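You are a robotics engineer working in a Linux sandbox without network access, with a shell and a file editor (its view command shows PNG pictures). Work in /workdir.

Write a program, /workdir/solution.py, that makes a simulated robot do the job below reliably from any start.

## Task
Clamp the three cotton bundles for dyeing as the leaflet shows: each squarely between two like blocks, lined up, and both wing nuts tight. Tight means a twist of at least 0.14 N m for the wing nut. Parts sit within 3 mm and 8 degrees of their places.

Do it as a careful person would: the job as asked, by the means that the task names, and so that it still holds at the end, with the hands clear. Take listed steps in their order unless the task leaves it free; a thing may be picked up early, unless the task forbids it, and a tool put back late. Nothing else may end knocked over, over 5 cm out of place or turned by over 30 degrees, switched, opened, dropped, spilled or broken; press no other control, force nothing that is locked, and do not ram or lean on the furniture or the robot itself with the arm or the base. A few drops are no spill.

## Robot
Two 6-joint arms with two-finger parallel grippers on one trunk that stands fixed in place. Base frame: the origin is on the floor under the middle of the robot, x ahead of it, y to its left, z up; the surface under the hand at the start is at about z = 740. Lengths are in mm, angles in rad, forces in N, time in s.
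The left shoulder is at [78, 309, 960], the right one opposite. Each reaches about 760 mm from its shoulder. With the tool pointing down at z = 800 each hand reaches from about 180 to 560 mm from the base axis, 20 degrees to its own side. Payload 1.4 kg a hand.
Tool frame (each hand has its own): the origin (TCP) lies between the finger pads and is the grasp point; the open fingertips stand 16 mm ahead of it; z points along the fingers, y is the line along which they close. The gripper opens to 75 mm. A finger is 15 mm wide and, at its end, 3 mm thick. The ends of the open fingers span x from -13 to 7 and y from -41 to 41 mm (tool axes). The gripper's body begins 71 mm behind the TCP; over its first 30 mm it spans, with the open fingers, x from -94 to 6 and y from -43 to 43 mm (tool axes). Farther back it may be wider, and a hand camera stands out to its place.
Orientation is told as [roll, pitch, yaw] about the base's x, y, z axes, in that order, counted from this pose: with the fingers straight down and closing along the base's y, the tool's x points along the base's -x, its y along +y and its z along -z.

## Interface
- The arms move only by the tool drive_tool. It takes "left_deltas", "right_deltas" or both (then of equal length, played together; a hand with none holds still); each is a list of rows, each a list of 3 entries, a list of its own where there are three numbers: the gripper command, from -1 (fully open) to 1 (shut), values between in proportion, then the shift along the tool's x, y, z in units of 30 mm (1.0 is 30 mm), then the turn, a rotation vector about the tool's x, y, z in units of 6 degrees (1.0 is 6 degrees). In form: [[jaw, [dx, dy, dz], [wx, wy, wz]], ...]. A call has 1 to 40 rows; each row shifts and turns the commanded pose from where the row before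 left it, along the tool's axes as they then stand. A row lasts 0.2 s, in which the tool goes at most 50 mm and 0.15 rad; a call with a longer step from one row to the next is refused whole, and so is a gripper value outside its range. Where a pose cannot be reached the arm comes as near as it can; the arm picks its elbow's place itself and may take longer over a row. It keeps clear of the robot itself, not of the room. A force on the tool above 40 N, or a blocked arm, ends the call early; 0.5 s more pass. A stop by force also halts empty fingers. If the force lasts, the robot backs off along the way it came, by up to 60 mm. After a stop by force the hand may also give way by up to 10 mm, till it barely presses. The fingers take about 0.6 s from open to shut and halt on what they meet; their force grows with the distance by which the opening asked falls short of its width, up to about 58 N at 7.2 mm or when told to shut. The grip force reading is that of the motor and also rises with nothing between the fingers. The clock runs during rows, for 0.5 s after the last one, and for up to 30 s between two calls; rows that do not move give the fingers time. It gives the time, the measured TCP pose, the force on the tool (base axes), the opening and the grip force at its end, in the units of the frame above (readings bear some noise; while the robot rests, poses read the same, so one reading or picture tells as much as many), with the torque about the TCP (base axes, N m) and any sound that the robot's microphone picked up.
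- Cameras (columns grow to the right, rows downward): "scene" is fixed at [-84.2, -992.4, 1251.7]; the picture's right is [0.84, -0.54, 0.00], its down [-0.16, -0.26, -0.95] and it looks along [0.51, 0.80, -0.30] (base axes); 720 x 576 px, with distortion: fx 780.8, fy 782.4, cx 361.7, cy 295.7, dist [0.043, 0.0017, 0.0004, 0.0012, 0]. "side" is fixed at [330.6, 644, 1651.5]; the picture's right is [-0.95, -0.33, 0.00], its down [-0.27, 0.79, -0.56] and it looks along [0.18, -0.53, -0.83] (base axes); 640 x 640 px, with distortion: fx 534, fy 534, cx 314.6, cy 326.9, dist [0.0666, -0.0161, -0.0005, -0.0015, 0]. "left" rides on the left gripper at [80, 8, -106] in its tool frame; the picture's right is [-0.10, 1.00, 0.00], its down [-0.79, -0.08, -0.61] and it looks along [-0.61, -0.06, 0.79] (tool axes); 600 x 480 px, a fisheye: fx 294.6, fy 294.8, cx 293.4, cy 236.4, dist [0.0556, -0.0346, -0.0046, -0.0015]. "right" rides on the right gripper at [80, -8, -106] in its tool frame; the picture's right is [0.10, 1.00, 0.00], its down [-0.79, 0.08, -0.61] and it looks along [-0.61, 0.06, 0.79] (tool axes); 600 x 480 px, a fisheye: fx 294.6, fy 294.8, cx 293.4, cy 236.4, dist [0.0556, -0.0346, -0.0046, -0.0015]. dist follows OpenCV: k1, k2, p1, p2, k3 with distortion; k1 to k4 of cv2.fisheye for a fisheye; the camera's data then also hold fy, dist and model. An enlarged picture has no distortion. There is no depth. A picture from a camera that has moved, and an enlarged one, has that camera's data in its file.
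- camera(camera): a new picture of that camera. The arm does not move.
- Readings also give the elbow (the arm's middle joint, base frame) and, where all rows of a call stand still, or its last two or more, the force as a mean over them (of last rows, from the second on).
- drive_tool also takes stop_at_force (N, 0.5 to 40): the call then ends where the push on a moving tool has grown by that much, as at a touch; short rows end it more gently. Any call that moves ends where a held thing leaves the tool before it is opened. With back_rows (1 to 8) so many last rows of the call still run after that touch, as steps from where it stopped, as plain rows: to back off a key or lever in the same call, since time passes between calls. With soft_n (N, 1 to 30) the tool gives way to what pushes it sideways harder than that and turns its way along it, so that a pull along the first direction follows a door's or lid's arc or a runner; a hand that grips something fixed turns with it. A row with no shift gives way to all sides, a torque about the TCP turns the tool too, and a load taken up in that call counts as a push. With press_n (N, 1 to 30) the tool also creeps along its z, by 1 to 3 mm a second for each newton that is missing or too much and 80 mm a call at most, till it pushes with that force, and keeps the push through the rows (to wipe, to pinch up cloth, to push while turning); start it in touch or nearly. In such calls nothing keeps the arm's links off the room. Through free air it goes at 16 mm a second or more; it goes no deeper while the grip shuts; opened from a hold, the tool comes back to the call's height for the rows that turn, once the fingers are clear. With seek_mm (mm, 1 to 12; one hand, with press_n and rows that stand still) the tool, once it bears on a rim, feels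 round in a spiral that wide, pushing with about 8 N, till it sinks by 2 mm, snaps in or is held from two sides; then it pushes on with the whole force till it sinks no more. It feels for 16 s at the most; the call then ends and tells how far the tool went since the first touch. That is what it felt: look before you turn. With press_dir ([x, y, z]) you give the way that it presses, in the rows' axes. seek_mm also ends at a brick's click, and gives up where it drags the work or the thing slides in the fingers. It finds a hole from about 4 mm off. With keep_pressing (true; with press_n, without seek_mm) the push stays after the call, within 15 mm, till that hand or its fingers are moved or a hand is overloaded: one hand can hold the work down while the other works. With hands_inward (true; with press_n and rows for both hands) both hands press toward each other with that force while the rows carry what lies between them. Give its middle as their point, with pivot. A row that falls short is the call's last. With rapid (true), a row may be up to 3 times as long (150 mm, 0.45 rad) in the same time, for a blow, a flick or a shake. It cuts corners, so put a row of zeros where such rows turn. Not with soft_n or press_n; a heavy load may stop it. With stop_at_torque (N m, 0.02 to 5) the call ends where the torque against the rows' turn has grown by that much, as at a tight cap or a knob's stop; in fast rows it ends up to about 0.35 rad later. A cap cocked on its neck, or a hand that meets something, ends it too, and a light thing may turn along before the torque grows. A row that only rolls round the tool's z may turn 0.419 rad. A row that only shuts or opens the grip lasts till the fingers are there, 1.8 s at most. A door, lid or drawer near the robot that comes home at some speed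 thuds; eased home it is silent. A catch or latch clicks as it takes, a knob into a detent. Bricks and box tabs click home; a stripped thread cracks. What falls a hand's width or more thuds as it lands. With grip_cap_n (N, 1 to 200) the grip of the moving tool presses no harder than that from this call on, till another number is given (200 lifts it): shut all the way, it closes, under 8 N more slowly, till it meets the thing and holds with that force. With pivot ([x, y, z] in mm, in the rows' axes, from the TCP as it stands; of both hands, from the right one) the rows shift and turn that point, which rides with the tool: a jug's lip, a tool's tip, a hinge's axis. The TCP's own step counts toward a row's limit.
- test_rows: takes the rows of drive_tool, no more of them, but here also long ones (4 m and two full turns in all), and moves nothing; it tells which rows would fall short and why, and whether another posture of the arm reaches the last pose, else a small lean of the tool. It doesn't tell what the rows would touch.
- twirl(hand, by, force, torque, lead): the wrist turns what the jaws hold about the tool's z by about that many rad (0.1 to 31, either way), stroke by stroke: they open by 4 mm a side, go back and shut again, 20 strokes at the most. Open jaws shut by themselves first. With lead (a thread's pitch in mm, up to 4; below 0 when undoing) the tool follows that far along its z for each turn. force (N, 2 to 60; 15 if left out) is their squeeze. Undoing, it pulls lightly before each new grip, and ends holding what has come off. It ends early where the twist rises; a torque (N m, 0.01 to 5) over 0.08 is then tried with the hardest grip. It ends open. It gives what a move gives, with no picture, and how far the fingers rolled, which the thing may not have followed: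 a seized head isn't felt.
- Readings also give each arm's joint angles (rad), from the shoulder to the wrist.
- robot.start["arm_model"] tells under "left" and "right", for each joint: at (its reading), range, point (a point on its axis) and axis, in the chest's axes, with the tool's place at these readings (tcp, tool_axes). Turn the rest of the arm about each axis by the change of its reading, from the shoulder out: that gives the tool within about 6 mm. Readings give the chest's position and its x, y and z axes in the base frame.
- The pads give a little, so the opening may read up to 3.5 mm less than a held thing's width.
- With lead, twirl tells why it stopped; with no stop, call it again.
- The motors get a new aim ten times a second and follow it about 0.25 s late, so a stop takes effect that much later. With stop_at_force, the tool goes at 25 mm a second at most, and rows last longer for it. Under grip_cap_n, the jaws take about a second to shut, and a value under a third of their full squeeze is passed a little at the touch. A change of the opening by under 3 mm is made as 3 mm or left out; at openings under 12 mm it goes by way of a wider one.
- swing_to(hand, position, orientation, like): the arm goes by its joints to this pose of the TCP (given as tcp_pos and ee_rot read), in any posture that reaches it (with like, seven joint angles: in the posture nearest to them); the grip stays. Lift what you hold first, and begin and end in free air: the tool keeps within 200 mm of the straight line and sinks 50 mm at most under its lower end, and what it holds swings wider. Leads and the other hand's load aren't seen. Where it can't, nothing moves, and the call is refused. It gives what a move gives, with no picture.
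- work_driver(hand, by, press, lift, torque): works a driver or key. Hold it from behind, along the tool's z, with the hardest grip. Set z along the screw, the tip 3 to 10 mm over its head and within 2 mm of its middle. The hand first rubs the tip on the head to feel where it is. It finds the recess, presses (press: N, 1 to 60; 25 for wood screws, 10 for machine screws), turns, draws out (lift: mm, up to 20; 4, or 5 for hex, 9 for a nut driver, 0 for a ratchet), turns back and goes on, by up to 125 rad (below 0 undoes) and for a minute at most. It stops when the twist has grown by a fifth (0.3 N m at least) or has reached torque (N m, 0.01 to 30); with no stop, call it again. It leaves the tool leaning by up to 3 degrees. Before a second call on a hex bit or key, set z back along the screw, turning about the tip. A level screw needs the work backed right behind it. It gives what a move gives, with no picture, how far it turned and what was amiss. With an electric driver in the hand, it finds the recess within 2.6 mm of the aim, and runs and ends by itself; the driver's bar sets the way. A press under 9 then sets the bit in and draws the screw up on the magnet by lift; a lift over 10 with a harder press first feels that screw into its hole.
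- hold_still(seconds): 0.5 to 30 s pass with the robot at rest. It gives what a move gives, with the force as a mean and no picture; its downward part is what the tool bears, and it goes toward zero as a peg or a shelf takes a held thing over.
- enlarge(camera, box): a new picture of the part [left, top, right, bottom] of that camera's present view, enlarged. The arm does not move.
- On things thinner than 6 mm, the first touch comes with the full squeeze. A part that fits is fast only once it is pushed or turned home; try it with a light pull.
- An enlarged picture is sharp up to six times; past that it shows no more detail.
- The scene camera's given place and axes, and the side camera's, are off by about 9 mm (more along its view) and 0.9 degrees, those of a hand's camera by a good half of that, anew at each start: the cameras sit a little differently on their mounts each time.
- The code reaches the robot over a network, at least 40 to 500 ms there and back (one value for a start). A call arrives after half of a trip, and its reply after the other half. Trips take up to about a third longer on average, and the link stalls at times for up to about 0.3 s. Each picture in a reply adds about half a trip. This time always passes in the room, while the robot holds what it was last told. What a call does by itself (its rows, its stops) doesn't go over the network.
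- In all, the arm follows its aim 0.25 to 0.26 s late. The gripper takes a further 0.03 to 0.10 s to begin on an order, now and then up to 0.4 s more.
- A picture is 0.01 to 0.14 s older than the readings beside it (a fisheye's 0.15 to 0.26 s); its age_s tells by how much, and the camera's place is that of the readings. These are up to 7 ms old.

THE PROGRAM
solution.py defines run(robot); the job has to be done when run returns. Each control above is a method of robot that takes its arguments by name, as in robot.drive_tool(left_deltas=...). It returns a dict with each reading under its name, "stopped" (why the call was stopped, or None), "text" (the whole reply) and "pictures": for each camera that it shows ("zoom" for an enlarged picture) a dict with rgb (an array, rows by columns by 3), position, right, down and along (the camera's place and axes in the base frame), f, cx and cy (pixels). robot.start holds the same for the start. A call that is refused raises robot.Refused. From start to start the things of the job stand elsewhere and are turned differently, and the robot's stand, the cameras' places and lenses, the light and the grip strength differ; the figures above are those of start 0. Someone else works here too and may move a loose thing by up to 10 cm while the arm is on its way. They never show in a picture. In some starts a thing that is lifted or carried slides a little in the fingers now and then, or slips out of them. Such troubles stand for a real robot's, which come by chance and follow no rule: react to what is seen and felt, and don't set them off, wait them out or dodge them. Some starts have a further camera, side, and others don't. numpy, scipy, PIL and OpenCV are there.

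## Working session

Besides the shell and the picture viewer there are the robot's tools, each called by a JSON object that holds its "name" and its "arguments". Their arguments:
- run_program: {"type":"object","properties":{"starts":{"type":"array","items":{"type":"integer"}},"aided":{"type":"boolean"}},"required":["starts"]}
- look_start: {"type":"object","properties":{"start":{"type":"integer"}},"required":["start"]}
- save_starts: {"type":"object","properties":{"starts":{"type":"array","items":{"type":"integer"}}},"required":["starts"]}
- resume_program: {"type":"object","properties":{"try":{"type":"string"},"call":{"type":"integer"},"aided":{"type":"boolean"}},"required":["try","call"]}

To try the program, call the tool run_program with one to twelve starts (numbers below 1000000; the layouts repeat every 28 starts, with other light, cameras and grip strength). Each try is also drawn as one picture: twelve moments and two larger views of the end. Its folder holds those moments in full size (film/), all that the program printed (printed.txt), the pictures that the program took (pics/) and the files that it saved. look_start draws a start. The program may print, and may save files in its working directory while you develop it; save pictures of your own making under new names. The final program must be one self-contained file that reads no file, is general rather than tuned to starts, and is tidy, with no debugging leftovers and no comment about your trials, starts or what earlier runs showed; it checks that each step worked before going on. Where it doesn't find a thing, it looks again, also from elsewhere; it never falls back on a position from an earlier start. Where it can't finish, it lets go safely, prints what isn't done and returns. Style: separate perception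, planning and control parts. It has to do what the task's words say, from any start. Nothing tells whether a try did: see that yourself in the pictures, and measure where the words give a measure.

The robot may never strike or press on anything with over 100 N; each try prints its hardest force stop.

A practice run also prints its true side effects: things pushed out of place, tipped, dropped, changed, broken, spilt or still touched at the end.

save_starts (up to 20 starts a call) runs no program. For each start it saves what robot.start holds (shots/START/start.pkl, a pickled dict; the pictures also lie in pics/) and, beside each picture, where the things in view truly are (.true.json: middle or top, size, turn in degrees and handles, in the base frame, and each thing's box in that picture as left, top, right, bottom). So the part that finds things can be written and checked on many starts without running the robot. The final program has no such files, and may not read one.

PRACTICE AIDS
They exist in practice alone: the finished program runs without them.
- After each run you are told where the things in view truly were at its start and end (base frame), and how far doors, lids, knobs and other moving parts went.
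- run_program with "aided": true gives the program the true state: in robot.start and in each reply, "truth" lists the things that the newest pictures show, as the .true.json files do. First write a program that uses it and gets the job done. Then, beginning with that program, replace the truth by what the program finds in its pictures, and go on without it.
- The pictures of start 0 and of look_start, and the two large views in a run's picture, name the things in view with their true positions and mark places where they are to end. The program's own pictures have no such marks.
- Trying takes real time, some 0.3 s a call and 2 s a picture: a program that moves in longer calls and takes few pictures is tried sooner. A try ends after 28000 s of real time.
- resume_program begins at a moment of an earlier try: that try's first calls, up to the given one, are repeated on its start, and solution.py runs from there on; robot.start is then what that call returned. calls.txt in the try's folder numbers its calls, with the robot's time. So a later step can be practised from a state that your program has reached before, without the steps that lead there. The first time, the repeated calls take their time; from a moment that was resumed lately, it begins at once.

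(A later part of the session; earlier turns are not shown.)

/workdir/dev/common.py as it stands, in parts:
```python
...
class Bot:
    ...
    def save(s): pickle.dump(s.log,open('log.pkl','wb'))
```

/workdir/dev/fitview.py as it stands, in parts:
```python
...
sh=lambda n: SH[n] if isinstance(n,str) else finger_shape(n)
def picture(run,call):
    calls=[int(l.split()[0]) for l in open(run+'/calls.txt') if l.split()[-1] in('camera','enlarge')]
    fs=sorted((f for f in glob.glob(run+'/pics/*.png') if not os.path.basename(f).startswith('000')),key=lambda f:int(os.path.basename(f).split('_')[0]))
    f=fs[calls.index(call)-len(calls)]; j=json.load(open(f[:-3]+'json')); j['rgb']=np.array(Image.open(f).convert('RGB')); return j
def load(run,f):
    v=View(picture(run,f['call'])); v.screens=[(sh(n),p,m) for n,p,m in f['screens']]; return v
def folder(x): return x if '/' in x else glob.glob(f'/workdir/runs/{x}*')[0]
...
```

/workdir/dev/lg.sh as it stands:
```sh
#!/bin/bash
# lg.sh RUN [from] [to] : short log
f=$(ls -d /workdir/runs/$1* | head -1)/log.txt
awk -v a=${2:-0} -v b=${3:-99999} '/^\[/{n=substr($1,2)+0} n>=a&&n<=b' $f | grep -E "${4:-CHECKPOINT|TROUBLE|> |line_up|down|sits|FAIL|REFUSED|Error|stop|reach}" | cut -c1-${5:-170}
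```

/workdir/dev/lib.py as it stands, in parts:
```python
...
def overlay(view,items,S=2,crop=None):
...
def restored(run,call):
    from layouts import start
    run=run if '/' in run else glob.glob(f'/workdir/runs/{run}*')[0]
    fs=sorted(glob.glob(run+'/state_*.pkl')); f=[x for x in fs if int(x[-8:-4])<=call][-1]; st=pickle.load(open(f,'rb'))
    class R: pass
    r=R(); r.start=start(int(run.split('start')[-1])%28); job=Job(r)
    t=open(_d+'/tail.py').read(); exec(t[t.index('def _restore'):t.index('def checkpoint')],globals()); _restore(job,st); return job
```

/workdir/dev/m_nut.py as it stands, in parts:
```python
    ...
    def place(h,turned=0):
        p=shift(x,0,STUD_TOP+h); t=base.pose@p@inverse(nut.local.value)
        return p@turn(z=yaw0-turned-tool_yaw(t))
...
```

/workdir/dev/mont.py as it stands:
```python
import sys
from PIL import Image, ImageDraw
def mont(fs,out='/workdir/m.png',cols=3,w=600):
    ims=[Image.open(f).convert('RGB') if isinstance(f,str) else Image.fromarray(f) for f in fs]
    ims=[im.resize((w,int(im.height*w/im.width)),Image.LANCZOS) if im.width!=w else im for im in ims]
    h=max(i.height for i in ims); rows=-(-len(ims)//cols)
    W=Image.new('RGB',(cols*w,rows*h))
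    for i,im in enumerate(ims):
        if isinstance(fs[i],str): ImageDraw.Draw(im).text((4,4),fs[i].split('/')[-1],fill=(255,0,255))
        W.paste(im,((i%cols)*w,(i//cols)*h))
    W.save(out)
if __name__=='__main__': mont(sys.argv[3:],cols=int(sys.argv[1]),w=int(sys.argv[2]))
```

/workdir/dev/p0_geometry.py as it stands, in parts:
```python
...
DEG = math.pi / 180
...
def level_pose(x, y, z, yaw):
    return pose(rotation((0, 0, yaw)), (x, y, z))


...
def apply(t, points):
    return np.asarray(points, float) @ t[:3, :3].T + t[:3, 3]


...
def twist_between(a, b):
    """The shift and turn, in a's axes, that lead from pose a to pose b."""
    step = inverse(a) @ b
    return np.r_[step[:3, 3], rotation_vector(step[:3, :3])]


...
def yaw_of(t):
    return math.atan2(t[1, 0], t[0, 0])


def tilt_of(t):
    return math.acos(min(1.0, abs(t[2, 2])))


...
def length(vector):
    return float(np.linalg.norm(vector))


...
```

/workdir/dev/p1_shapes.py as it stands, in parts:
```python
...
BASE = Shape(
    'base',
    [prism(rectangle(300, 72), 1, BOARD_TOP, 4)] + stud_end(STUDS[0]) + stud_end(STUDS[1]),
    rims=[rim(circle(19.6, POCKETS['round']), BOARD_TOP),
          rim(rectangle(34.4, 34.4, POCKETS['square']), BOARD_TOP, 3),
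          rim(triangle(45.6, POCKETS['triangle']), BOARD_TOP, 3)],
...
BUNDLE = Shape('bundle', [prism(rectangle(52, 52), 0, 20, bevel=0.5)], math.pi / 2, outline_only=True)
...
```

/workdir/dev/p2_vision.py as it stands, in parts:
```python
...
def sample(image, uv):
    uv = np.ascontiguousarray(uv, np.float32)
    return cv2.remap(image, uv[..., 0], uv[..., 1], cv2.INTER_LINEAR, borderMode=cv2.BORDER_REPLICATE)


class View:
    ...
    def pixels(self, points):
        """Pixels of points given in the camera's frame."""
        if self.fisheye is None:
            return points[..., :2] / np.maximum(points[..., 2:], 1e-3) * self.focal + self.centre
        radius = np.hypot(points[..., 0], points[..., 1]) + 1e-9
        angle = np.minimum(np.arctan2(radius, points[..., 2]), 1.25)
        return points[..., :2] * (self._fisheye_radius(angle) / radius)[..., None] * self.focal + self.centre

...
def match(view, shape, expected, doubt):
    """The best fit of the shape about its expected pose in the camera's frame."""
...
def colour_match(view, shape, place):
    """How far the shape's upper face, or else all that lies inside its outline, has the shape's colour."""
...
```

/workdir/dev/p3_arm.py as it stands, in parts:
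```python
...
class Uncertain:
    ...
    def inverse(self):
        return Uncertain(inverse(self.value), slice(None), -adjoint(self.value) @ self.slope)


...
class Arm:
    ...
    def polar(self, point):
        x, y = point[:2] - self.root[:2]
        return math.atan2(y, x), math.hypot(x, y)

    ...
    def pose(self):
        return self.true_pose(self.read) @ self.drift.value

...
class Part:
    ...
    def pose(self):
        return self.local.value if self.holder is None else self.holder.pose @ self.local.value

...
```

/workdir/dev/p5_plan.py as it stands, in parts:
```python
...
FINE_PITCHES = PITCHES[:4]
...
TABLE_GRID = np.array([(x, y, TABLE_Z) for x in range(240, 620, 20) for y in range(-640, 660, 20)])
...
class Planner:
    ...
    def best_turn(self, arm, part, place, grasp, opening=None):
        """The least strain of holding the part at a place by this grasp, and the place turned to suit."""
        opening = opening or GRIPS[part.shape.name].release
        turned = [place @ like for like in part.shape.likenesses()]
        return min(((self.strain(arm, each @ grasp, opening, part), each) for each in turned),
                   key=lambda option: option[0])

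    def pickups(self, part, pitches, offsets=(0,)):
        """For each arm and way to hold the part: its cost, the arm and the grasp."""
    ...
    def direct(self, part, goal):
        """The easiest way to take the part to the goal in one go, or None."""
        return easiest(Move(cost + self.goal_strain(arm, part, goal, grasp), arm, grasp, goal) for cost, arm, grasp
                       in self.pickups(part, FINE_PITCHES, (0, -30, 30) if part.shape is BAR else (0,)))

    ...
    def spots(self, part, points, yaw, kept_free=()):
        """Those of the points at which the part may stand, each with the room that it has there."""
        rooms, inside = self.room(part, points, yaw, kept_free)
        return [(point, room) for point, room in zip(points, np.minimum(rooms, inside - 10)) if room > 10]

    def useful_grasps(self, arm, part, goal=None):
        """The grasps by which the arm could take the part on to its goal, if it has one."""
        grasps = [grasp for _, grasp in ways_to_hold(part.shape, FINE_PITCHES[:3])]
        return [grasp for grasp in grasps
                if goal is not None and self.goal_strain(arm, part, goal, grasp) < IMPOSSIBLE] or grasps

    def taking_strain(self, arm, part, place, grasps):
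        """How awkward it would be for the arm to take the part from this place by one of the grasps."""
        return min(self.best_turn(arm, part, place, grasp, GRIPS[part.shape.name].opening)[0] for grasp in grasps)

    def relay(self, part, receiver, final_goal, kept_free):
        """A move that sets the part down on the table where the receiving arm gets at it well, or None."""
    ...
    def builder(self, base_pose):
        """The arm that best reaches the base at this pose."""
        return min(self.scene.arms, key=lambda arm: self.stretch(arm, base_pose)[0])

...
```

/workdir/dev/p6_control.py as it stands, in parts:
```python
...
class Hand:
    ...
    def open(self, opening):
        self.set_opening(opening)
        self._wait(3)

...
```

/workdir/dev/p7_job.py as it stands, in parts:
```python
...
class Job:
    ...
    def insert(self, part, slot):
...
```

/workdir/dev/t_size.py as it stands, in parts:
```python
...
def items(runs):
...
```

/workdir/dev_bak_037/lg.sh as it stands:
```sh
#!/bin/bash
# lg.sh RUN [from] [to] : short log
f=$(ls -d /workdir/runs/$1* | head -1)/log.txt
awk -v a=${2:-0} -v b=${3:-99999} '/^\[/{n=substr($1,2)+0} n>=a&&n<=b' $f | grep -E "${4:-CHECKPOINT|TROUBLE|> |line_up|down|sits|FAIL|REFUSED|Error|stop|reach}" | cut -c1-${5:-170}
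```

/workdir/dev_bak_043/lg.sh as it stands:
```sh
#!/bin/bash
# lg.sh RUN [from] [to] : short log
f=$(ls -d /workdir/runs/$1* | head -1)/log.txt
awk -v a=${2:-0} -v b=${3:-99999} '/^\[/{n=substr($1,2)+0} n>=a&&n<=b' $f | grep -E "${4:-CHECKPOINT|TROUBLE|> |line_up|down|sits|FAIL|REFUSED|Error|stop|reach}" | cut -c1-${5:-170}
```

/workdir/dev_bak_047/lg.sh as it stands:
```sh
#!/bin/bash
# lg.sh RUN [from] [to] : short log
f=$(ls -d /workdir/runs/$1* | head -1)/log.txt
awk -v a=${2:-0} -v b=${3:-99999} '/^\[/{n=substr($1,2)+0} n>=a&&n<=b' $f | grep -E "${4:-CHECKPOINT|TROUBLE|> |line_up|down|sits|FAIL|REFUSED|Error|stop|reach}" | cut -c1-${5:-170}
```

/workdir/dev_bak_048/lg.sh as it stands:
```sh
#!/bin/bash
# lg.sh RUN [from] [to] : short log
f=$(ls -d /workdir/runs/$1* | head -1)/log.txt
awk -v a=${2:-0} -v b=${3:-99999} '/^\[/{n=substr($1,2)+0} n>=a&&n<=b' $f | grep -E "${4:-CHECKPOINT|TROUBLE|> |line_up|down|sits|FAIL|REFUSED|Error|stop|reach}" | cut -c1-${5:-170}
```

View /workdir/m.png

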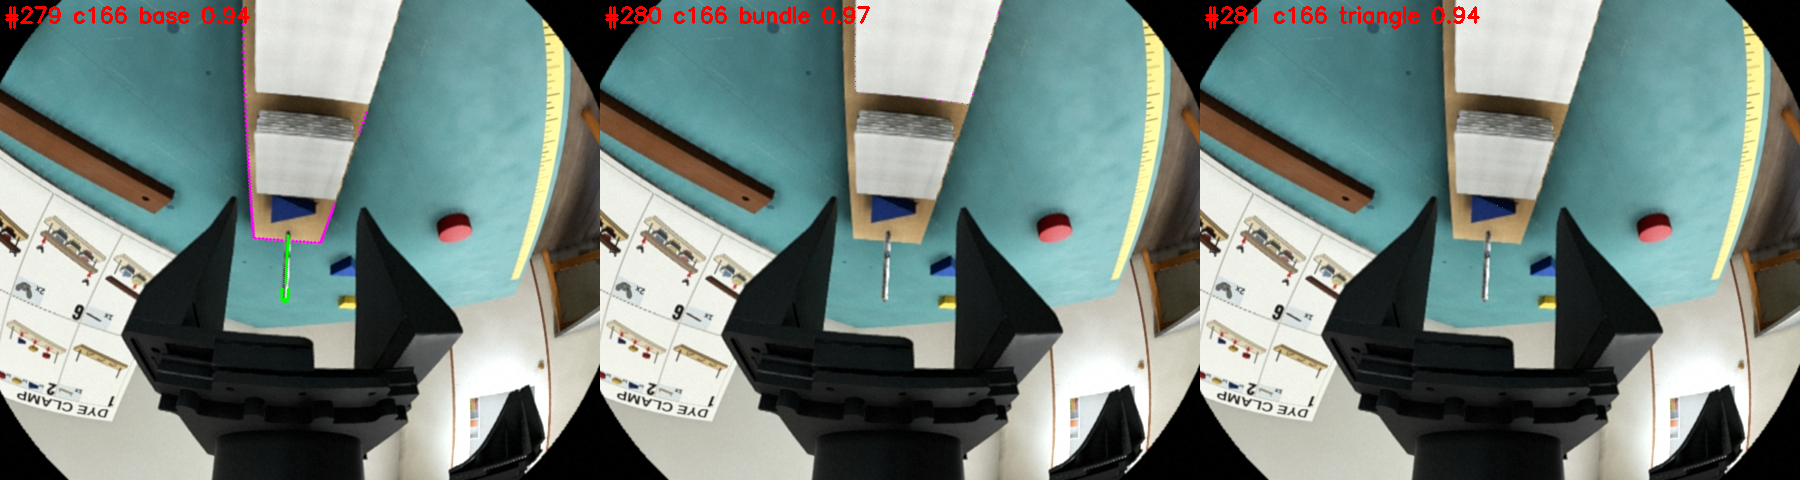

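```bash
cd /workdir/dev; export OMP_NUM_THREADS=1 OPENBLAS_NUM_THREADS=1; cat > /tmp/t1.py <<'E'
import sys; sys.path.insert(0,'/workdir/dev')
from fitview import *
run=folder('058_start131'); F=pickle.load(open(run+'/fits.pkl','rb'))
f=F[285]; v=load(run,F[279]); v.screens=[]
fit=match(v,BUNDLE,f['place'],f['doubt']*2)
print('wide vs close',twist_between(f['place'],fit.place)*[1,1,1,57,57,57],fit.support)
for i in (279,280,281): 
    print(i,F[i]['shape'],inverse(F[279]['place'])@F[i]['place'][:,3], F[i]['place'][:3,3],F[i]['expected'][:3,3])
print('close in base',inverse(F[279]['place'])@f['place'][:,3],'wide',inverse(F[279]['place'])@fit.place[:,3], f['expected'][:3,3], f['place'][:3,3])
a,b=picture(run,166),picture(run,167)
for p in (a,b): print({k:v for k,v in p.items() if k!='rgb'})
im=overlay(v,[(BUNDLE,f['place']),(BASE,F[279]['place'])],S=4)[200:1300,700:1700]
Image.fromarray(im).save('/workdir/m.png')
E
python /tmp/t1.py
```

```text
wide vs close [ 0.17  2.72  0.02  0.15 -0.43  0.22] 0.9078141760349332
279 base [0. 0. 0. 1.] [  6.12 -79.91 190.67] [  6.01 -80.58 188.93]
280 bundle [-78.19  -0.07  28.64   1.  ] [ 11.47 -91.01 108.31] [ 11.62 -91.24 109.37]
281 triangle [74.49 -4.98 11.87  1.  ] [ -5.57 -35.17 250.47] [ -5.12 -34.86 250.47]
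close in base [ 1.17 -0.53 28.85  1.  ] wide [-1.54 -0.38 28.81  1.  ] [  4.52 -55.4  176.19] [  4.33 -53.95 178.14]
{'position': [370.4, 44.2, 895.6], 'right': [-0.7986, 0.6017, 0.0076], 'down': [0.2536, 0.3249, 0.9111], 'along': [0.5458, 0.7296, -0.4121], 'f': 294.6, 'cx': 293.4, 'cy': 236.4, 'fy': 294.8, 'dist': [0.0556, -0.0346, -0.0046, -0.0015], 'model': 'fisheye', 'age_s': 0.23}
{'position': [369.5, 43.0, 895.6], 'right': [-0.7986, 0.6019, 0.008], 'down': [0.2569, 0.3289, 0.9088], 'along': [0.5443, 0.7278, -0.4172], 'f': 1226.4, 'cx': 249.7, 'cy': 680.9, 'age_s': 0.223}
```

View /workdir/m.png

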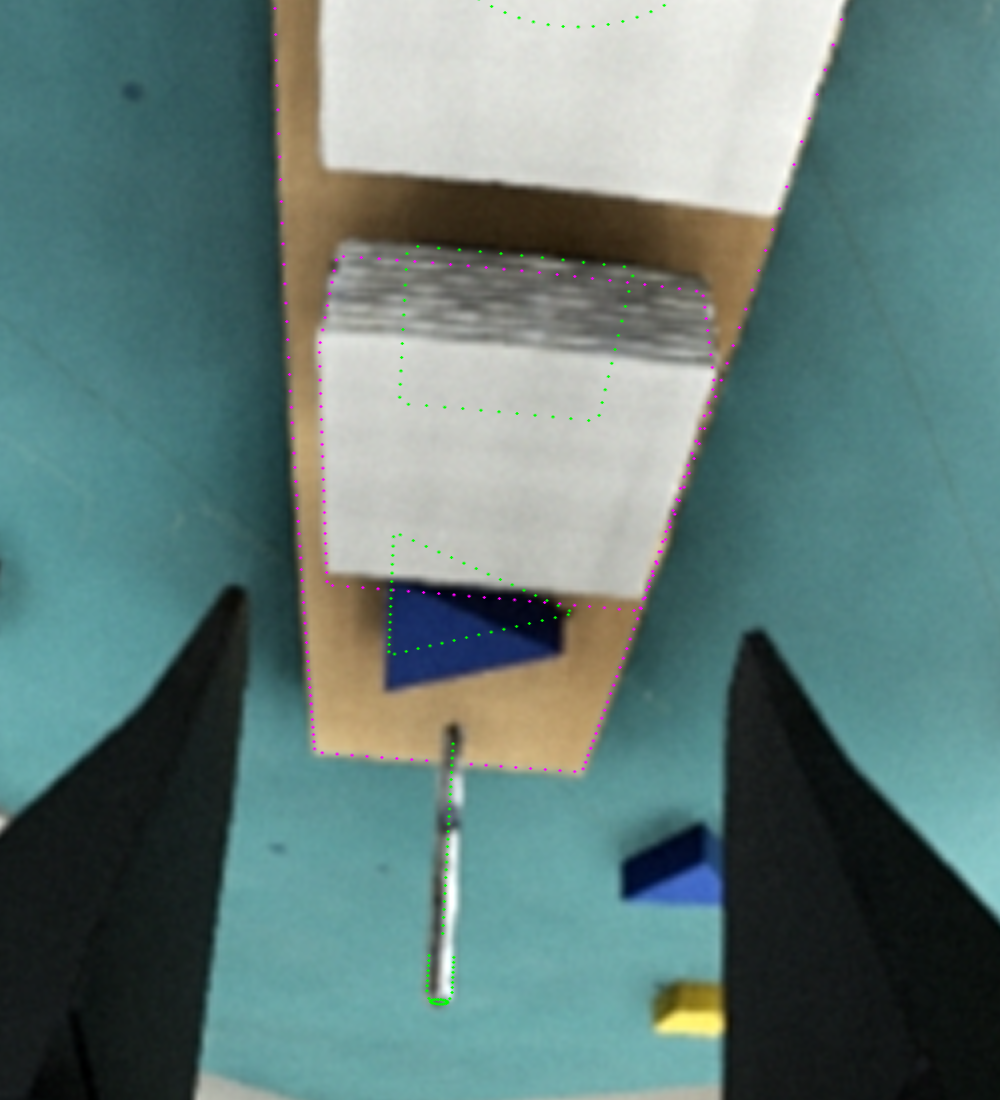

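```bash
cd /workdir/dev; export OMP_NUM_THREADS=1 OPENBLAS_NUM_THREADS=1; cat > /tmp/t2.py <<'E'
import sys; sys.path.insert(0,'/workdir/dev')
from lib import *
import json,re
allv=[]; allw=[]
for run in sorted(glob.glob('/workdir/runs/058_*')+glob.glob('/workdir/runs/052_*')):
    L=[l.split() for l in open(run+'/calls.txt')]
    calls=[int(l[0]) for l in L if l[-1] in('camera','enlarge')]
    fs=sorted((f for f in glob.glob(run+'/pics/*.json') if not os.path.basename(f).startswith('000') and 'true' not in f),key=lambda f:int(os.path.basename(f).split('_')[0]))
    fs=fs[-len(calls):]
    P={}
    for c,f in zip(calls,fs):
        j=json.load(open(f)); P[c]=pose(np.column_stack([j['right'],j['down'],j['along']]),j['position'])
    big=[]
    for c in calls:
        if c-1 in P:
            d=length(P[c][:3,3]-P[c-1][:3,3]); a=length(P[c][:3,:3]-P[c-1][:3,:3])/1.414/DEG
            if d<20:
                allv.append((d,a))
                if d>0.5: big.append((c,round(d,1),round(a,2)))
    print(os.path.basename(run),len(calls),big)
allv=np.array(allv); print(len(allv),np.percentile(allv,[50,90,99,99.9,100],axis=0))
E
python /tmp/t2.py; head -5 ../runs/058_start131/calls.txt; sed -n 163,170p ../runs/058_start131/calls.txt
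```

```text
052_start112 346 []
052_start113 372 []
052_start114 310 []
052_start115 284 []
052_start116 281 []
052_start117 302 []
052_start118 280 []
052_start119 292 []
052_start120 273 [(381, 0.6, 0.04)]
052_start121 243 []
052_start122 272 []
052_start123 238 []
058_start126 280 [(190, 0.7, 0.12)]
058_start127 315 []
058_start129 358 []
058_start131 270 [(99, 0.5, 0.07), (167, 1.5, 0.32), (224, 0.8, 0.17), (236, 2.8, 0.77), (239, 4.6, 1.41), (304, 3.4, 0.91), (365, 1.1, 0.26), (368, 3.3, 0.91), (371, 2.3, 0.67), (374, 3.1, 0.86), (453, 0.8, 0.2), (518, 1.2, 0.42), (580, 1.1, 0.37)]
058_start132 273 []
058_start136 288 [(344, 0.8, 0.11)]
058_start137 115 []
058_start139 325 [(9, 0.9, 0.04)]
058_start140 189 []
058_start143 314 []
058_start144 366 []
058_start148 274 []
2240 [[0.   0.01]
 [0.14 0.01]
 [0.37 0.07]
 [3.22 0.9 ]
 [4.65 1.41]]
1 0.2 s enlarge
2 1.1 s camera
3 8.2 s enlarge
4 10.1 s enlarge
5 11.0 s camera
163 297.2 s enlarge
164 299.0 s drive_tool
165 300.9 s drive_tool
166 301.2 s camera
167 302.9 s enlarge
168 311.1 s drive_tool
169 315.9 s drive_tool
170 316.0 s camera
```

```bash
cd /workdir/dev; for c in 224 236 239 304 365 453 518 580; do ./lg.sh 058_start131 $((c-2)) $((c+1)) "drive_tool" 150; sed -n "$((c-2)),$((c))p" ../runs/058_start131/calls.txt | tr '\n' ';'; echo; done
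```

```text
[222 472s] drive_tool right 5  [445.1, 144.0, 813.7] F [1.32, 1.24, 12.07] T [-0.18, 0.18, 0.02] w 51.6 16.0 
[225 476s] drive_tool right 5  [445.7, 144.5, 813.5] F [-1.56, -1.81, 10.74] T [-0.16, 0.12, -0.01] w 51.6 16.5 
222 472.1 s drive_tool;223 472.3 s camera;224 474.1 s enlarge;
[234 488s] drive_tool right 5  [444.4, 143.4, 806.2] F [-3.23, -3.6, 24.97] T [-0.09, 0.12, -0.01] w 51.6 16.3 
[237 494s] drive_tool right 5  [447.0, 146.7, 800.5] F [-2.3, -2.5, 26.05] T [-0.06, 0.04, -0.01] w 51.6 16.3 
234 488.3 s drive_tool;235 488.5 s camera;236 491.8 s enlarge;
[237 494s] drive_tool right 5  [447.0, 146.7, 800.5] F [-2.3, -2.5, 26.05] T [-0.06, 0.04, -0.01] w 51.6 16.3 
[240 500s] drive_tool right 5  [451.9, 152.1, 802.4] F [0.27, 1.05, 25.01] T [0.02, 0.05, -0.01] w 51.6 16.3 
237 493.9 s drive_tool;238 494.2 s camera;239 497.8 s enlarge;
[302 684s] drive_tool right 5  [446.3, 144.0, 812.3] F [-4.15, -3.42, 18.64] T [-0.2, 0.13, -0.02] w 51.6 15.8 
[305 690s] drive_tool right 5  [454.4, 152.7, 807.5] F [-3.85, -3.31, 23.4] T [0.0, 0.6, 0.11] w 51.9 18.0 
302 683.5 s drive_tool;303 683.7 s camera;304 687.6 s enlarge;
[363 868s] drive_tool right 5  [442.8, 138.1, 814.8] F [1.92, 2.61, 6.76] T [-0.12, 0.1, 0.0] w 51.6 15.9 
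[366 872s] drive_tool right 5  [445.4, 142.5, 809.9] F [-2.44, -2.44, 19.23] T [-0.23, 0.16, -0.02] w 51.6 16.4 
363 867.8 s drive_tool;364 868.0 s camera;365 870.1 s enlarge;
[451 1109s] drive_tool left 5  [460.4, 146.3, 796.5] F [-2.29, 2.37, 27.64] T [0.06, -0.03, -0.01] w 51.6 9.2 
[454 1115s] drive_tool left 5  [464.1, 144.8, 800.0] F [-0.33, 3.7, 42.43] T [-0.05, -0.04, 0.0] w 52.2 11.3 stopped in row 5 (left hand): the force o
451 1109.2 s drive_tool;452 1109.4 s camera;453 1113.5 s enlarge;
[516 1289s] drive_tool left 5  [458.1, 143.4, 796.8] F [-1.4, 1.87, 28.87] T [0.12, 0.11, 0.04] w 51.6 16.3 
[519 1295s] drive_tool left 5  [464.0, 141.8, 800.7] F [-1.1, -0.2, 14.9] T [0.11, 0.01, 0.01] w 51.9 17.7 stopped in row 4 (left hand): the force on 
516 1289.4 s drive_tool;517 1289.6 s camera;518 1292.5 s enlarge;
[578 1461s] drive_tool left 5  [457.5, 143.2, 799.3] F [-1.92, 1.28, 28.3] T [0.16, 0.1, 0.06] w 51.6 16.5 
[581 1467s] drive_tool left 5  [462.8, 141.4, 801.0] F [-0.6, 0.9, 15.3] T [0.13, -0.02, 0.0] w 51.6 16.7 stopped in row 4 (left hand): the force on t
578 1461.3 s drive_tool;579 1461.5 s camera;580 1465.1 s enlarge;
```

```bash
cd /workdir/dev; export OMP_NUM_THREADS=1 OPENBLAS_NUM_THREADS=1; ./lg.sh 058_start140 335 375 "CHECKPOINT|> |TROUBLE|drive_tool" 140 | head -40; ls ../runs/058_start140/*.pkl | tail -24 | xargs -n1 basename | tr '\n' ' '; cat > /tmp/t3.py <<'E'
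import sys; sys.path.insert(0,'/workdir/dev')
from lib import *
job=restored('058_start140',int(sys.argv[1])); P=job.planner; S=job.scene; bar=S.bar
for p in S.parts: print(p.shape.name,p.position,round(yaw_of(p.pose)/DEG),p.holder is not None,p.found)
print(S.table_outline.round(), S.table_depth)
rec=P.builder(S.base.pose); goal=S.base.pose@job.slots[9].place; print(rec.name)
print('direct',P.direct(bar,goal))
for c,a,g in P.pickups(bar,FINE_PITCHES): print('pickup',c,a.name,tilt_of(g)/DEG)
print('relay',P.relay(bar,rec,goal,()))
grasps=P.useful_grasps(rec,bar,goal); print(len(grasps))
elsewhere = TABLE_GRID[np.linalg.norm(TABLE_GRID - bar.position, axis=1) > 30]
for yaw in np.arange(0,180,15)*DEG:
    sp=P.spots(bar,elsewhere,yaw); ok=[]
    for pt,room in sp:
        if rec.polar(pt)[1]<600:
            g=level_pose(*pt,yaw); t=P.taking_strain(rec,bar,g,grasps)
            r=min(P.best_turn(a,bar,g,gr)[0] for c,a,gr in P.pickups(bar,FINE_PITCHES)) if t<100 else 999
            if t<100: ok.append((int(pt[0]),int(pt[1]),round(room),round(t,1),round(r,1)))
    print(round(yaw/DEG),len(sp),[o for o in ok if o[-1]<100][:12],len(ok))
E
python /tmp/t3.py 357
```

```text
[335 646s] drive_tool right 9  [560.3, -154.3, 761.8] F [3.79, 0.83, -0.62] T [0.03, -0.04, -0.02] w 0.0 7.2 
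[336 648s] drive_tool right 6  [556.9, -155.4, 805.7] F [0.82, 0.1, -1.08] T [-0.02, -0.01, 0.0] w 0.0 6.9 
[337 650s] drive_tool right 6  [558.4, -156.1, 853.7] F [-4.13, -0.81, -0.11] T [0.0, -0.03, -0.01] w 0.0 7.6 
[338 652s] drive_tool right 3  [557.2, -156.2, 851.6] F [-1.39, -0.32, -0.21] T [-0.01, 0.01, 0.01] w 75.0 0.0 
[339 652s] CHECKPOINT fill bar
[339 652s] > bring bar9  
[339 652s] CHECKPOINT draw_in bar9  
[340 663s] drive_tool right 6  [568.7, -154.7, 806.4] F [1.49, 0.48, 0.42] T [0.01, -0.05, 0.02] w 63.0 0.2 
[342 670s] drive_tool right 6 {'grip_cap_n': 20} [570.3, -154.5, 806.8] F [-1.03, -0.15, -0.14] T [-0.01, -0.03, 0.0] w 0.8 0.1 
[343 672s] drive_tool right 8  [558.5, -154.5, 759.7] F [4.14, 0.11, -0.73] T [0.03, 0.01, -0.01] w 0.8 0.1 
[344 674s] drive_tool right 6  [557.8, -155.2, 804.1] F [1.36, 0.19, -0.83] T [0.02, 0.0, -0.01] w 0.8 0.2 
[345 676s] drive_tool right 6  [559.3, -155.2, 850.1] F [-3.94, -0.62, -0.07] T [0.0, -0.01, 0.02] w 0.8 0.1 
[346 678s] drive_tool right 3  [558.6, -155.6, 849.4] F [-0.47, -0.13, -0.02] T [-0.01, 0.02, -0.01] w 75.0 0.1 
[347 678s] CHECKPOINT fill bar
[347 678s] > bring bar9  
[347 678s] CHECKPOINT draw_in bar9  
[348 695s] drive_tool right 34  [563.9, -154.9, 805.8] F [1.57, 0.68, 0.3] T [0.03, 0.0, 0.0] w 63.0 0.0 
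[350 700s] drive_tool right 9  [550.1, -161.2, 802.6] F [3.13, 1.06, -0.12] T [0.02, 0.01, -0.03] w 63.0 0.1 
[352 708s] drive_tool right 6 {'grip_cap_n': 20} [550.5, -160.8, 802.7] F [0.74, 0.25, -0.08] T [-0.03, 0.02, 0.0] w 0.3 0.0 
[353 710s] drive_tool right 8  [555.8, -156.4, 760.2] F [3.12, 1.01, -0.3] T [0.02, 0.02, -0.01] w 0.3 0.0 
[354 712s] drive_tool right 6  [555.6, -156.5, 803.9] F [1.86, 0.07, -0.63] T [0.01, 0.0, 0.0] w 0.3 0.1 
[355 714s] drive_tool right 6  [551.5, -157.5, 847.8] F [1.72, 0.72, -0.48] T [0.01, 0.02, -0.02] w 0.3 0.0 
[356 716s] drive_tool right 3  [550.8, -157.5, 849.1] F [1.27, 0.44, 0.02] T [0.0, 0.02, 0.01] w 75.0 0.0 
[357 716s] CHECKPOINT fill bar
[357 716s] > bring bar9  
[357 716s] CHECKPOINT draw_in bar9  
[358 733s] drive_tool right 34  [565.7, -154.6, 803.9] F [2.27, 0.81, -0.02] T [0.02, 0.04, 0.0] w 63.0 0.1 
[360 740s] drive_tool right 6 {'grip_cap_n': 20} [566.9, -154.4, 804.9] F [0.27, 0.15, -0.06] T [0.0, 0.03, -0.02] w 0.0 44.5 
[361 742s] drive_tool right 8  [560.5, -154.9, 758.5] F [4.09, 0.63, 2.0] T [0.01, -0.04, 0.03] w 0.0 44.8 
[362 744s] drive_tool right 6  [554.1, -156.7, 800.3] F [2.08, 0.43, -0.97] T [0.03, -0.02, -0.02] w 0.0 43.8 
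[363 746s] drive_tool right 6  [554.6, -156.1, 847.1] F [-1.15, -0.4, 0.52] T [-0.02, 0.01, 0.05] w 0.0 44.4 
[364 747s] drive_tool right 3  [553.7, -156.3, 846.2] F [1.83, 0.17, -0.01] T [0.02, 0.02, -0.02] w 75.0 0.1 
[365 747s] CHECKPOINT fill bar
[365 747s] > bring bar9  
[365 747s] CHECKPOINT draw_in bar9  
[366 758s] drive_tool right 6  [562.4, -155.2, 802.3] F [3.23, 0.7, -0.08] T [0.02, 0.05, 0.03] w 63.0 0.0 
[368 764s] drive_tool right 6 {'grip_cap_n': 20} [563.6, -155.0, 803.9] F [-0.47, -0.07, -0.11] T [-0.02, 0.02, -0.01] w 0.6 0.1 
[369 767s] drive_tool right 8  [558.9, -155.7, 758.8] F [4.41, 0.92, 1.4] T [-0.05, 0.0, -0.01] w 0.3 0.1 
[370 769s] drive_tool right 6  [553.2, -157.4, 802.9] F [1.33, 0.49, -0.55] T [0.01, -0.01, 0.0] w 0.6 0.1 
[371 770s] drive_tool right 6  [552.8, -157.9, 847.2] F [-1.12, -0.34, -0.85] T [0.0, -0.03, -0.02] w 0.6 0.1 
state_0035.pkl state_0064.pkl state_0087.pkl state_0107.pkl state_0127.pkl state_0140.pkl state_0159.pkl state_0171.pkl state_0205.pkl state_0224.pkl state_0252.pkl state_0280.pkl state_0321.pkl state_0331.pkl state_0339.pkl state_0347.pkl state_0357.pkl state_0365.pkl state_0373.pkl state_0381.pkl state_0389.pkl state_0397.pkl state_0407.pkl truths.pkl round [416.3  123.12 752.9 ] 104 True True
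square [397.57 196.77 752.74] 104 True True
triangle [382.73 271.42 752.59] 104 True True
round [416.4  123.04 788.87] 144 True True
square [398.49 195.75 788.9 ] -167 True True
triangle [382.84 271.36 788.59] -136 True True
bundle [397.36 196.81 769.03] 104 True True
bundle [378.92 270.8  768.89] 104 True True
bundle [416.15 123.16 769.2 ] -166 True True
bar [ 524.96 -157.95  739.32] 98 False True
base [397.64 196.76 740.74] 104 False True
nut [ 348.82 -221.19  740.03] -26 False True
nut [386.77 -46.51 740.03] -168 False True
[[ 880.  318.]
 [ 879.  334.]
 [ 844.  579.]
 [ 814.  684.]
 [ 802.  708.]
 [ 797.  710.]
 [ 632.  716.]
 [ 580.  717.]
 [ 473.  720.]
 [ 384.  718.]
 [ 308.  713.]
 [ 307.  710.]
 [ 303.  675.]
 [ 301.  643.]
 [ 299.  545.]
 [ 299.  478.]
 [ 299.  439.]
 [ 299.  409.]
 [ 299.  391.]
 [ 298.   12.]
 [ 308. -323.]
 [ 309. -342.]
 [ 360. -470.]
 [ 370. -471.]
 [ 483. -470.]
 [ 592. -469.]
 [ 607. -469.]
 [ 695. -464.]
 [ 714. -463.]
 [ 794. -438.]
 [ 803. -425.]
 [ 805. -420.]
 [ 811. -407.]
 [ 813. -399.]
 [ 815. -386.]
 [ 837. -200.]] 716.6977282090826
left
direct None
pickup 0.6924937986204052 right 14.000000000000579
pickup 0.20288338586326846 right 3.00000000000284
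pickup 1.1378714848584963 right 24.000000000000316
pickup 0.7178639656856266 right 8.000000000000986
relay None
3
0 55 [] 38
15 79 [] 43
30 85 [] 40
45 129 [] 47
60 240 [] 70
75 271 [] 89
90 280 [] 113
105 304 [] 156
120 267 [] 142
135 150 [] 97
150 87 [] 57
165 82 [] 51
```

```bash
cd /workdir/dev; export OMP_NUM_THREADS=1 OPENBLAS_NUM_THREADS=1; cat t_plan.py; ./lg.sh 052_start112 0 9999 "CHECKPOINT|> " 100 | grep -A14 "fill bar" | head -30; ./lg.sh 052_start112 0 9999 "bar 9" 160 | sed -n '1p'; grep -E "draw_in|drive_tool" ../runs/052_start112/log.txt | grep -A12 "draw_in bar" | cut -c1-130 | head -30;  grep -E "draw_in|drive_tool" ../runs/058_start140/log.txt | grep -A8 "draw_in bar" | cut -c1-130 | head -9
```

```text
from lib import *
from layouts import truth,start
import time
class R: pass
def make(s):
    r=R(); r.start=start(s); sc=Scene(r); T=truth(s); P=[]
    for t in T:
        n=t['name']; k=[k for k in('round','square','triangle','bundle','bar','base','nut') if k in n]
        if not k: continue
        p=[p for p in sc.parts if p.shape.name==k[0] and not p.found][0]; p.put(None,true_pose(t),NUDGED); p.found=True
    for a in sc.arms: a.errors.value[3]=float(os.environ.get('W',0))*DEG
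    for a in sc.arms:
        v=View(r.start['pictures'][a.name]); v.arm=a; sc._note_table(v)
    pts=np.vstack([apply(p.pose,p.shape.corners)[:,:2] for p in sc.parts if p.found])
    o=np.vstack([sc.table_outline,pts]); lo,hi=o.min(0),o.max(0); sc.table_depth=pts[:,0].max()+25
    sc.table_outline=np.float32([(lo[0]+8,lo[1]),(850,lo[1]),(850,max(hi[1],lo[1]+1100)),(lo[0]+8,max(hi[1],lo[1]+1100))])
    return sc,[t for t in T if 'leaflet' in t['name']]
def bring(pl,p,a,out,kept=(),goal=None):
    t0=time.time(); m=pl.relay(p,a,goal,kept)
    if m:
        if p.shape is BAR: out.append('bar>%s%s%d'%(m.arm.name[0],m.goal[:2,3].astype(int),yaw_of(m.goal)/DEG)+'(%.0fs)'%(time.time()-t0))
        p.put(None,m.goal,NUDGED); return True
    d=pl.drag(p,a)
    if d:
        arm,tools=d; step=(apply(tools[-1],(0,0,16))-apply(tools[0],(0,0,16)))*(1,1,0)
        out.append('HOOK' if apply(tools[0],(0,0,16))[2]<748 else 'press'); out.append('%s~%s%s tilt%d roll%d(%.0fs)'%(p.shape.name,arm.name[0],step[:2].astype(int),tilt_of(tools[0])/DEG,arm.joints(tools[0])[5]/DEG,time.time()-t0))
        p.put(None,shift(*step)@p.pose,NUDGED); return True
    out.append('STUCK '+p.shape.name+'(%.0fs)'%(time.time()-t0)); return False
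def play(sc,out):
    pl=Planner(sc); b=sc.base
    a=pl.builder(b.pose); st=pl.stretch(a,b.pose)[0]; out+=['stretch',int(st)]
    if st>0:
        path,way=pl.base_move()
        if path is None: out+=['NO BASE MOVE']; return
        for p in way: bring(pl,p,pl.builder(path[-1]),out,[(BASE,q) for q in path])
        m=pl.stud_grasp(path); out+=['->',(path[-1]-b.pose)[:2,3].astype(int),int(wrap(yaw_of(path[-1])-yaw_of(b.pose))/DEG),[p.shape.name for p in way],m.arm.name if m else 'NO STUD']
        b.put(None,path[-1],NUDGED); a=pl.builder(b.pose)
    out+=[a.name,'|']; rel=0
    for sl in leaflet_slots():
        for n in range(5):
            ps=[p for p in sc.standing() if p.shape is sl.shape and p.holder is None]
            ms=[(m,p) for p in ps for m in [pl.direct(p,b.pose@sl.place)] if m]
            if ms: p=min(ms,key=lambda o:o[0].cost)[1]; break
            p=min(ps,key=lambda p:min(x.polar(p.position)[1] for x in sc.arms)); rel+=1
            if not bring(pl,p,a,out,(),b.pose@sl.place): break
        else: out.append('LOOP '+sl.label)
        p.put(b,b.pose@sl.place,NUDGED)
    out.append('moves %d'%rel)
if __name__=='__main__':
  for s in map(int,sys.argv[1:]) if sys.argv[1:] else range(28):
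    t0=time.time(); sc,lf=make(s); out=[s]; play(sc,out)
    print(*out,'%.0fs'%(time.time()-t0),flush=True)
[397 683s] CHECKPOINT fill bar
[397 683s] > bring bar9  
[397 683s] CHECKPOINT draw_in bar9  
[410 728s] CHECKPOINT fill bar
[410 728s] > take bar9 left
[420 758s] > fit_bar bar9 bar
[459 824s] CHECKPOINT fill wing nut by the round blocks
[459 824s] > take nut12 left
[468 845s] > start_nut nut12 wing nut by the round blocks
[494 887s] CHECKPOINT fill wing nut by the triangle blocks
[494 887s] > bring nut11  
[494 887s] > take nut11 right
[498 902s] > recover
[501 906s] CHECKPOINT fill wing nut by the triangle blocks
[501 906s] > bring nut11  
[501 906s] > take nut11 right
[507 919s] > set_down nut11 
[514 932s] CHECKPOINT fill wing nut by the triangle blocks
[9 23s]   adopt #40 bar 9 FAIL sup 0.94 shown 0.49 d 555 (-14.1 -8.0 -2.2|-0.3 -0.2 -1.0) 
[397 683s] CHECKPOINT draw_in bar9  
[398 696s] drive_tool left 16  [321.3, 409.5, 935.3] F [-0.18, 0.33, 0.44] T [-0.03, 0.0, -0.01] w 50.5 0.0 
[399 701s] drive_tool right 24  [656.5, -144.7, 818.5] F [0.89, 0.44, -0.4] T [-0.02, 0.0, 0.0] w 61.5 0.2 
[401 708s] drive_tool right 6 {'grip_cap_n': 20} [654.7, -145.4, 816.7] F [0.61, 0.17, -0.17] T [0.0, 0.0, 0.04] w 0.0 22.7 
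[402 710s] drive_tool right 5  [661.0, -141.9, 777.0] F [-3.5, -0.2, 0.7] T [0.0, -0.01, 0.01] w 0.0 22.6 
[403 712s] drive_tool right 6 {'press_n': 5, 'press_dir': [0.0015362087241001486, -0.3623231986488429, 0.9320512538394157]} [663.1
[404 720s] drive_tool right 40 {'press_n': 5, 'press_dir': [-0.007599177037209688, -0.37152067987869336, 0.9283935786781539]} [551
[405 721s] drive_tool right 2 {'press_n': 5, 'press_dir': [-0.007599177037209688, -0.37152067987869336, 0.9283935786781539]} [550.
[406 723s] drive_tool right 4 {'press_n': 5, 'press_dir': [0.0042549022302212375, -0.5412389232825914, 0.840858087747815]} [542.2,
[407 725s] drive_tool right 6  [526.8, 135.8, 801.8] F [-1.56, -1.36, 0.11] T [0.04, 0.0, -0.04] w 0.0 22.3 
[408 727s] drive_tool right 6  [521.4, 129.8, 844.7] F [3.55, 2.85, -0.2] T [0.01, 0.0, -0.01] w 0.0 22.8 
[409 728s] drive_tool right 3  [520.9, 129.6, 845.4] F [1.4, 0.86, -0.29] T [0.0, 0.02, 0.0] w 74.8 0.1 
[411 739s] drive_tool right 34  [322.7, -426.5, 940.8] F [1.27, -0.47, 0.68] T [-0.01, 0.01, -0.05] w 74.8 0.1 
[321 577s] CHECKPOINT draw_in bar9  
[322 593s] drive_tool left 15  [318.1, 416.1, 935.5] F [0.05, 0.46, 0.89] T [0.0, -0.01, -0.03] w 50.4 0.1 
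[323 602s] drive_tool right 40  [688.2, -138.6, 811.5] F [-6.6, -1.3, 0.3] T [0.03, -0.01, 0.01] w 63.6 0.1 
[324 603s] drive_tool right 2  [688.3, -138.6, 811.7] F [-3.1, -0.83, 0.39] T [0.02, -0.03, 0.01] w 63.6 0.0 
[326 610s] drive_tool right 6 {'grip_cap_n': 20} [687.3, -140.0, 809.5] F [0.14, 0.08, -0.05] T [-0.04, -0.01, -0.01] w 0.0 27.6 
[327 614s] drive_tool right 19  [570.3, -153.0, 762.7] F [-2.53, -1.25, 1.6] T [0.05, -0.08, 0.03] w 0.0 27.6 
[328 616s] drive_tool right 6  [567.0, -154.8, 805.0] F [1.66, 0.84, -0.08] T [-0.05, -0.04, -0.01] w 0.0 27.6 
[329 618s] drive_tool right 6  [559.3, -157.3, 850.4] F [-1.47, -0.55, -0.5] T [0.02, -0.06, 0.01] w 0.0 27.5 
[330 620s] drive_tool right 3  [558.6, -157.0, 849.8] F [1.24, 0.1, -0.07] T [0.01, 0.02, 0.04] w 74.5 0.1 
```

```bash
cd /workdir/runs; grep -h "TROUBLE in" 04[3-9]_*/log.txt 05*/log.txt 2>/dev/null | grep -v "in fill\|in bring\|in recover" | sed 's/^\[[^]]*\] //' | cut -c1-110 | sed 's/[0-9.]\+/N/g' | sort | uniq -c | sort -rn | head -30; echo; grep -il "slip\|left the\|thud\|fell" */log.txt | head -20; grep -ih "slip\|left the\|thud\|fell" */log.txt | sed 's/.* w [0-9.]* [0-9.]*//' | cut -c1-160 | sed 's/[0-9.]\+/N/g' | sort | uniq -c | sort -rn | head
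```

```text
     14 TROUBLE in set_down the bundle is not seen in the hand
     12 TROUBLE in take the square is not where it was
     10 TROUBLE in take the bundle has moved
      9 TROUBLE in draw_in the bar is not where it was
      5 TROUBLE in take the round has moved
      5 TROUBLE in take the nut is not where it was
      3 TROUBLE in tighten the nut is not seen on its stud
      3 TROUBLE in take the square has moved
      3 TROUBLE in take the bar has moved
      3 TROUBLE in take stopped in row N (left hand): the held thing left the tool; the commanded pose is now the meas
      3 TROUBLE in insert stopped in row N (left hand): the force on the tool passed its limit at N N (the readings a
      2 TROUBLE in take the bundle is not where it was
      2 TROUBLE in insert the arm did not get there
      1 TROUBLE in take the triangle is not where it was
      1 TROUBLE in take the triangle has moved
      1 TROUBLE in take the round is not where it was
      1 TROUBLE in take the nut has moved
      1 TROUBLE in take the arm did not get there
      1 TROUBLE in take stopped in row N (right hand): the held thing left the tool; the commanded pose is now the mea
      1 TROUBLE in start_nut the base is not where it was
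      1 TROUBLE in slide_base the base is not where it was
      1 TROUBLE in slide_base stopped in row N (left hand): the force on the tool passed its limit at N N (the readin
      1 TROUBLE in set_down the arm did not get there
      1 TROUBLE in set_down stopped in row N (left hand): the held thing left the tool; the commanded pose is now the
      1 TROUBLE in insert the base is not where it was
      1 TROUBLE in insert stopped in row N (right hand): the force on the tool passed its limit at N N (the readings
      1 TROUBLE in insert stopped in row N (left hand): the held thing left the tool; the commanded pose is now the me
      1 TROUBLE in fit_bar the bar is not seen over the base
      1 TROUBLE in fit_bar stopped in row N (right hand): the held thing left the tool; the commanded pose is now the 

031_start5/log.txt
037_start0/log.txt
046_start54/log.txt
047_start57/log.txt
048_start57/log.txt
048_start66/log.txt
058_start139/log.txt
      5 [N Ns] TROUBLE in fill stopped in row N (left hand): the held thing left the tool; the commanded pose is now the measured one
      4  stopped in row N (left hand): the held thing left the tool; the commanded pose is now the measured one stopped in row N (left hand): the held thing left the to
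      3 [N Ns] TROUBLE in take stopped in row N (left hand): the held thing left the tool; the commanded pose is now the measured one
      3 [N Ns] TROUBLE in fill stopped in row N (right hand): the held thing left the tool; the commanded pose is now the measured one
      3  stopped in row N (right hand): the held thing left the tool; the commanded pose is now the measured one stopped in row N (right hand): the held thing left the 
      2 [N Ns] TROUBLE in bring stopped in row N (left hand): the held thing left the tool; the commanded pose is now the measured one
      1 [N Ns] TROUBLE in take stopped in row N (right hand): the held thing left the tool; the commanded pose is now the measured one
      1 [N Ns] TROUBLE in set_down stopped in row N (right hand): the held thing left the tool; the commanded pose is now the measured one
      1 [N Ns] TROUBLE in set_down stopped in row N (left hand): the held thing left the tool; the commanded pose is now the measured one
      1 [N Ns] TROUBLE in insert stopped in row N (left hand): the held thing left the tool; the commanded pose is now the measured one
```

```bash
cd /workdir/dev; export OMP_NUM_THREADS=1 OPENBLAS_NUM_THREADS=1; cat > /tmp/t4.py <<'E'
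import sys; sys.path.insert(0,'/workdir/dev')
from fitview import *
from multiprocessing import Pool
def one(run):
    F=pickle.load(open(run+'/fits.pkl','rb')); out={}
    for f in F[:700]:
        if f['shape'] in ('bundle','round','square','triangle','bar') and f['support']>0.8 and f['shown']>0.9 and length(f['place'][:3,3])>200:
            o=out.setdefault(f['shape'],[])
            if len(o)<10:
                try: v=load(run,f)
                except Exception as e: continue
                s=sh(f['shape']); pts=s.solids[0].points; p=apply(f['place'],pts[pts[:,2]>pts[:,2].max()-.1]*(.6,.6,1)); rgb=sample(v.rgb,v.pixels(p)[None])[0].mean(0)
                o.append((colour_match(v,s,f['place']),(rgb.max()-rgb.min())/(rgb.max()+8)))
    return os.path.basename(run)+' '+' '.join('%s %.2f'%(k[:3],min(x[0] for x in o)) for k,o in sorted(out.items()) if o)+' sat %.2f'%max(x[1] for x in out['bundle'])
with Pool(4) as P:
    for l in P.map(one,sorted(glob.glob('/workdir/runs/058_*')+glob.glob('/workdir/runs/052_*')+glob.glob('/workdir/runs/048_*'))): print(l)
E
nproc; python /tmp/t4.py
```

```text
1
048_start56 bar 0.99 bun 1.00 rou 1.00 squ 0.94 tri 1.00 sat 0.04
048_start57 bar 0.83 bun 1.00 rou 1.00 squ 0.97 tri 0.99 sat 0.04
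048_start60 bar 0.88 bun 1.00 rou 1.00 squ 1.00 tri 0.99 sat 0.09
048_start61 bar 0.96 bun 1.00 rou 0.99 squ 0.82 tri 1.00 sat 0.09
048_start63 bar 0.98 bun 0.99 rou 0.85 squ 0.71 tri 0.77 sat 0.06
048_start66 bar 0.91 bun 1.00 rou 1.00 squ 0.95 tri 1.00 sat 0.02
052_start112 bar 0.72 bun 1.00 rou 1.00 squ 0.96 tri 0.97 sat 0.09
052_start113 bar 0.97 bun 1.00 rou 1.00 squ 0.92 tri 1.00 sat 0.07
052_start114 bar 0.96 bun 1.00 rou 1.00 squ 0.99 tri 1.00 sat 0.02
052_start115 bar 0.88 bun 1.00 rou 1.00 squ 1.00 tri 1.00 sat 0.06
052_start116 bar 0.93 bun 1.00 rou 1.00 squ 0.84 tri 0.96 sat 0.02
052_start117 bar 0.87 bun 1.00 rou 0.99 squ 0.78 tri 1.00 sat 0.05
052_start118 bar 1.00 bun 1.00 rou 1.00 squ 1.00 tri 0.96 sat 0.04
052_start119 bar 0.99 bun 1.00 rou 1.00 squ 0.93 tri 0.70 sat 0.08
052_start120 bar 1.00 bun 0.99 rou 1.00 squ 1.00 tri 1.00 sat 0.05
052_start121 bar 1.00 bun 1.00 rou 0.98 squ 0.87 tri 0.96 sat 0.08
052_start122 bar 0.99 bun 0.98 rou 1.00 squ 1.00 tri 0.99 sat 0.10
052_start123 bar 0.99 bun 1.00 rou 0.98 squ 0.88 tri 1.00 sat 0.08
058_start126 bar 0.97 bun 1.00 rou 1.00 squ 0.99 tri 0.83 sat 0.04
058_start127 bar 0.91 bun 0.75 rou 1.00 squ 1.00 tri 0.96 sat 0.13
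058_start129 bar 0.99 bun 1.00 rou 1.00 squ 0.99 tri 0.95 sat 0.07
058_start131 bar 0.96 bun 1.00 rou 1.00 squ 0.80 tri 1.00 sat 0.02
058_start132 bar 0.38 bun 1.00 rou 1.00 squ 0.92 tri 0.95 sat 0.06
058_start136 bar 0.81 bun 1.00 rou 1.00 squ 1.00 tri 0.99 sat 0.03
058_start137 bar 0.82 bun 0.77 rou 1.00 squ 0.99 tri 0.97 sat 0.13
058_start139 bar 0.98 bun 1.00 rou 1.00 squ 0.80 tri 1.00 sat 0.03
058_start140 bar 1.00 bun 1.00 rou 1.00 squ 0.91 tri 1.00 sat 0.07
058_start143 bar 0.88 bun 0.95 rou 1.00 squ 1.00 tri 0.91 sat 0.11
058_start144 bar 0.77 bun 1.00 rou 1.00 squ 0.97 tri 0.96 sat 0.02
058_start148 bar 0.97 bun 1.00 rou 1.00 squ 1.00 tri 0.97 sat 0.10
```

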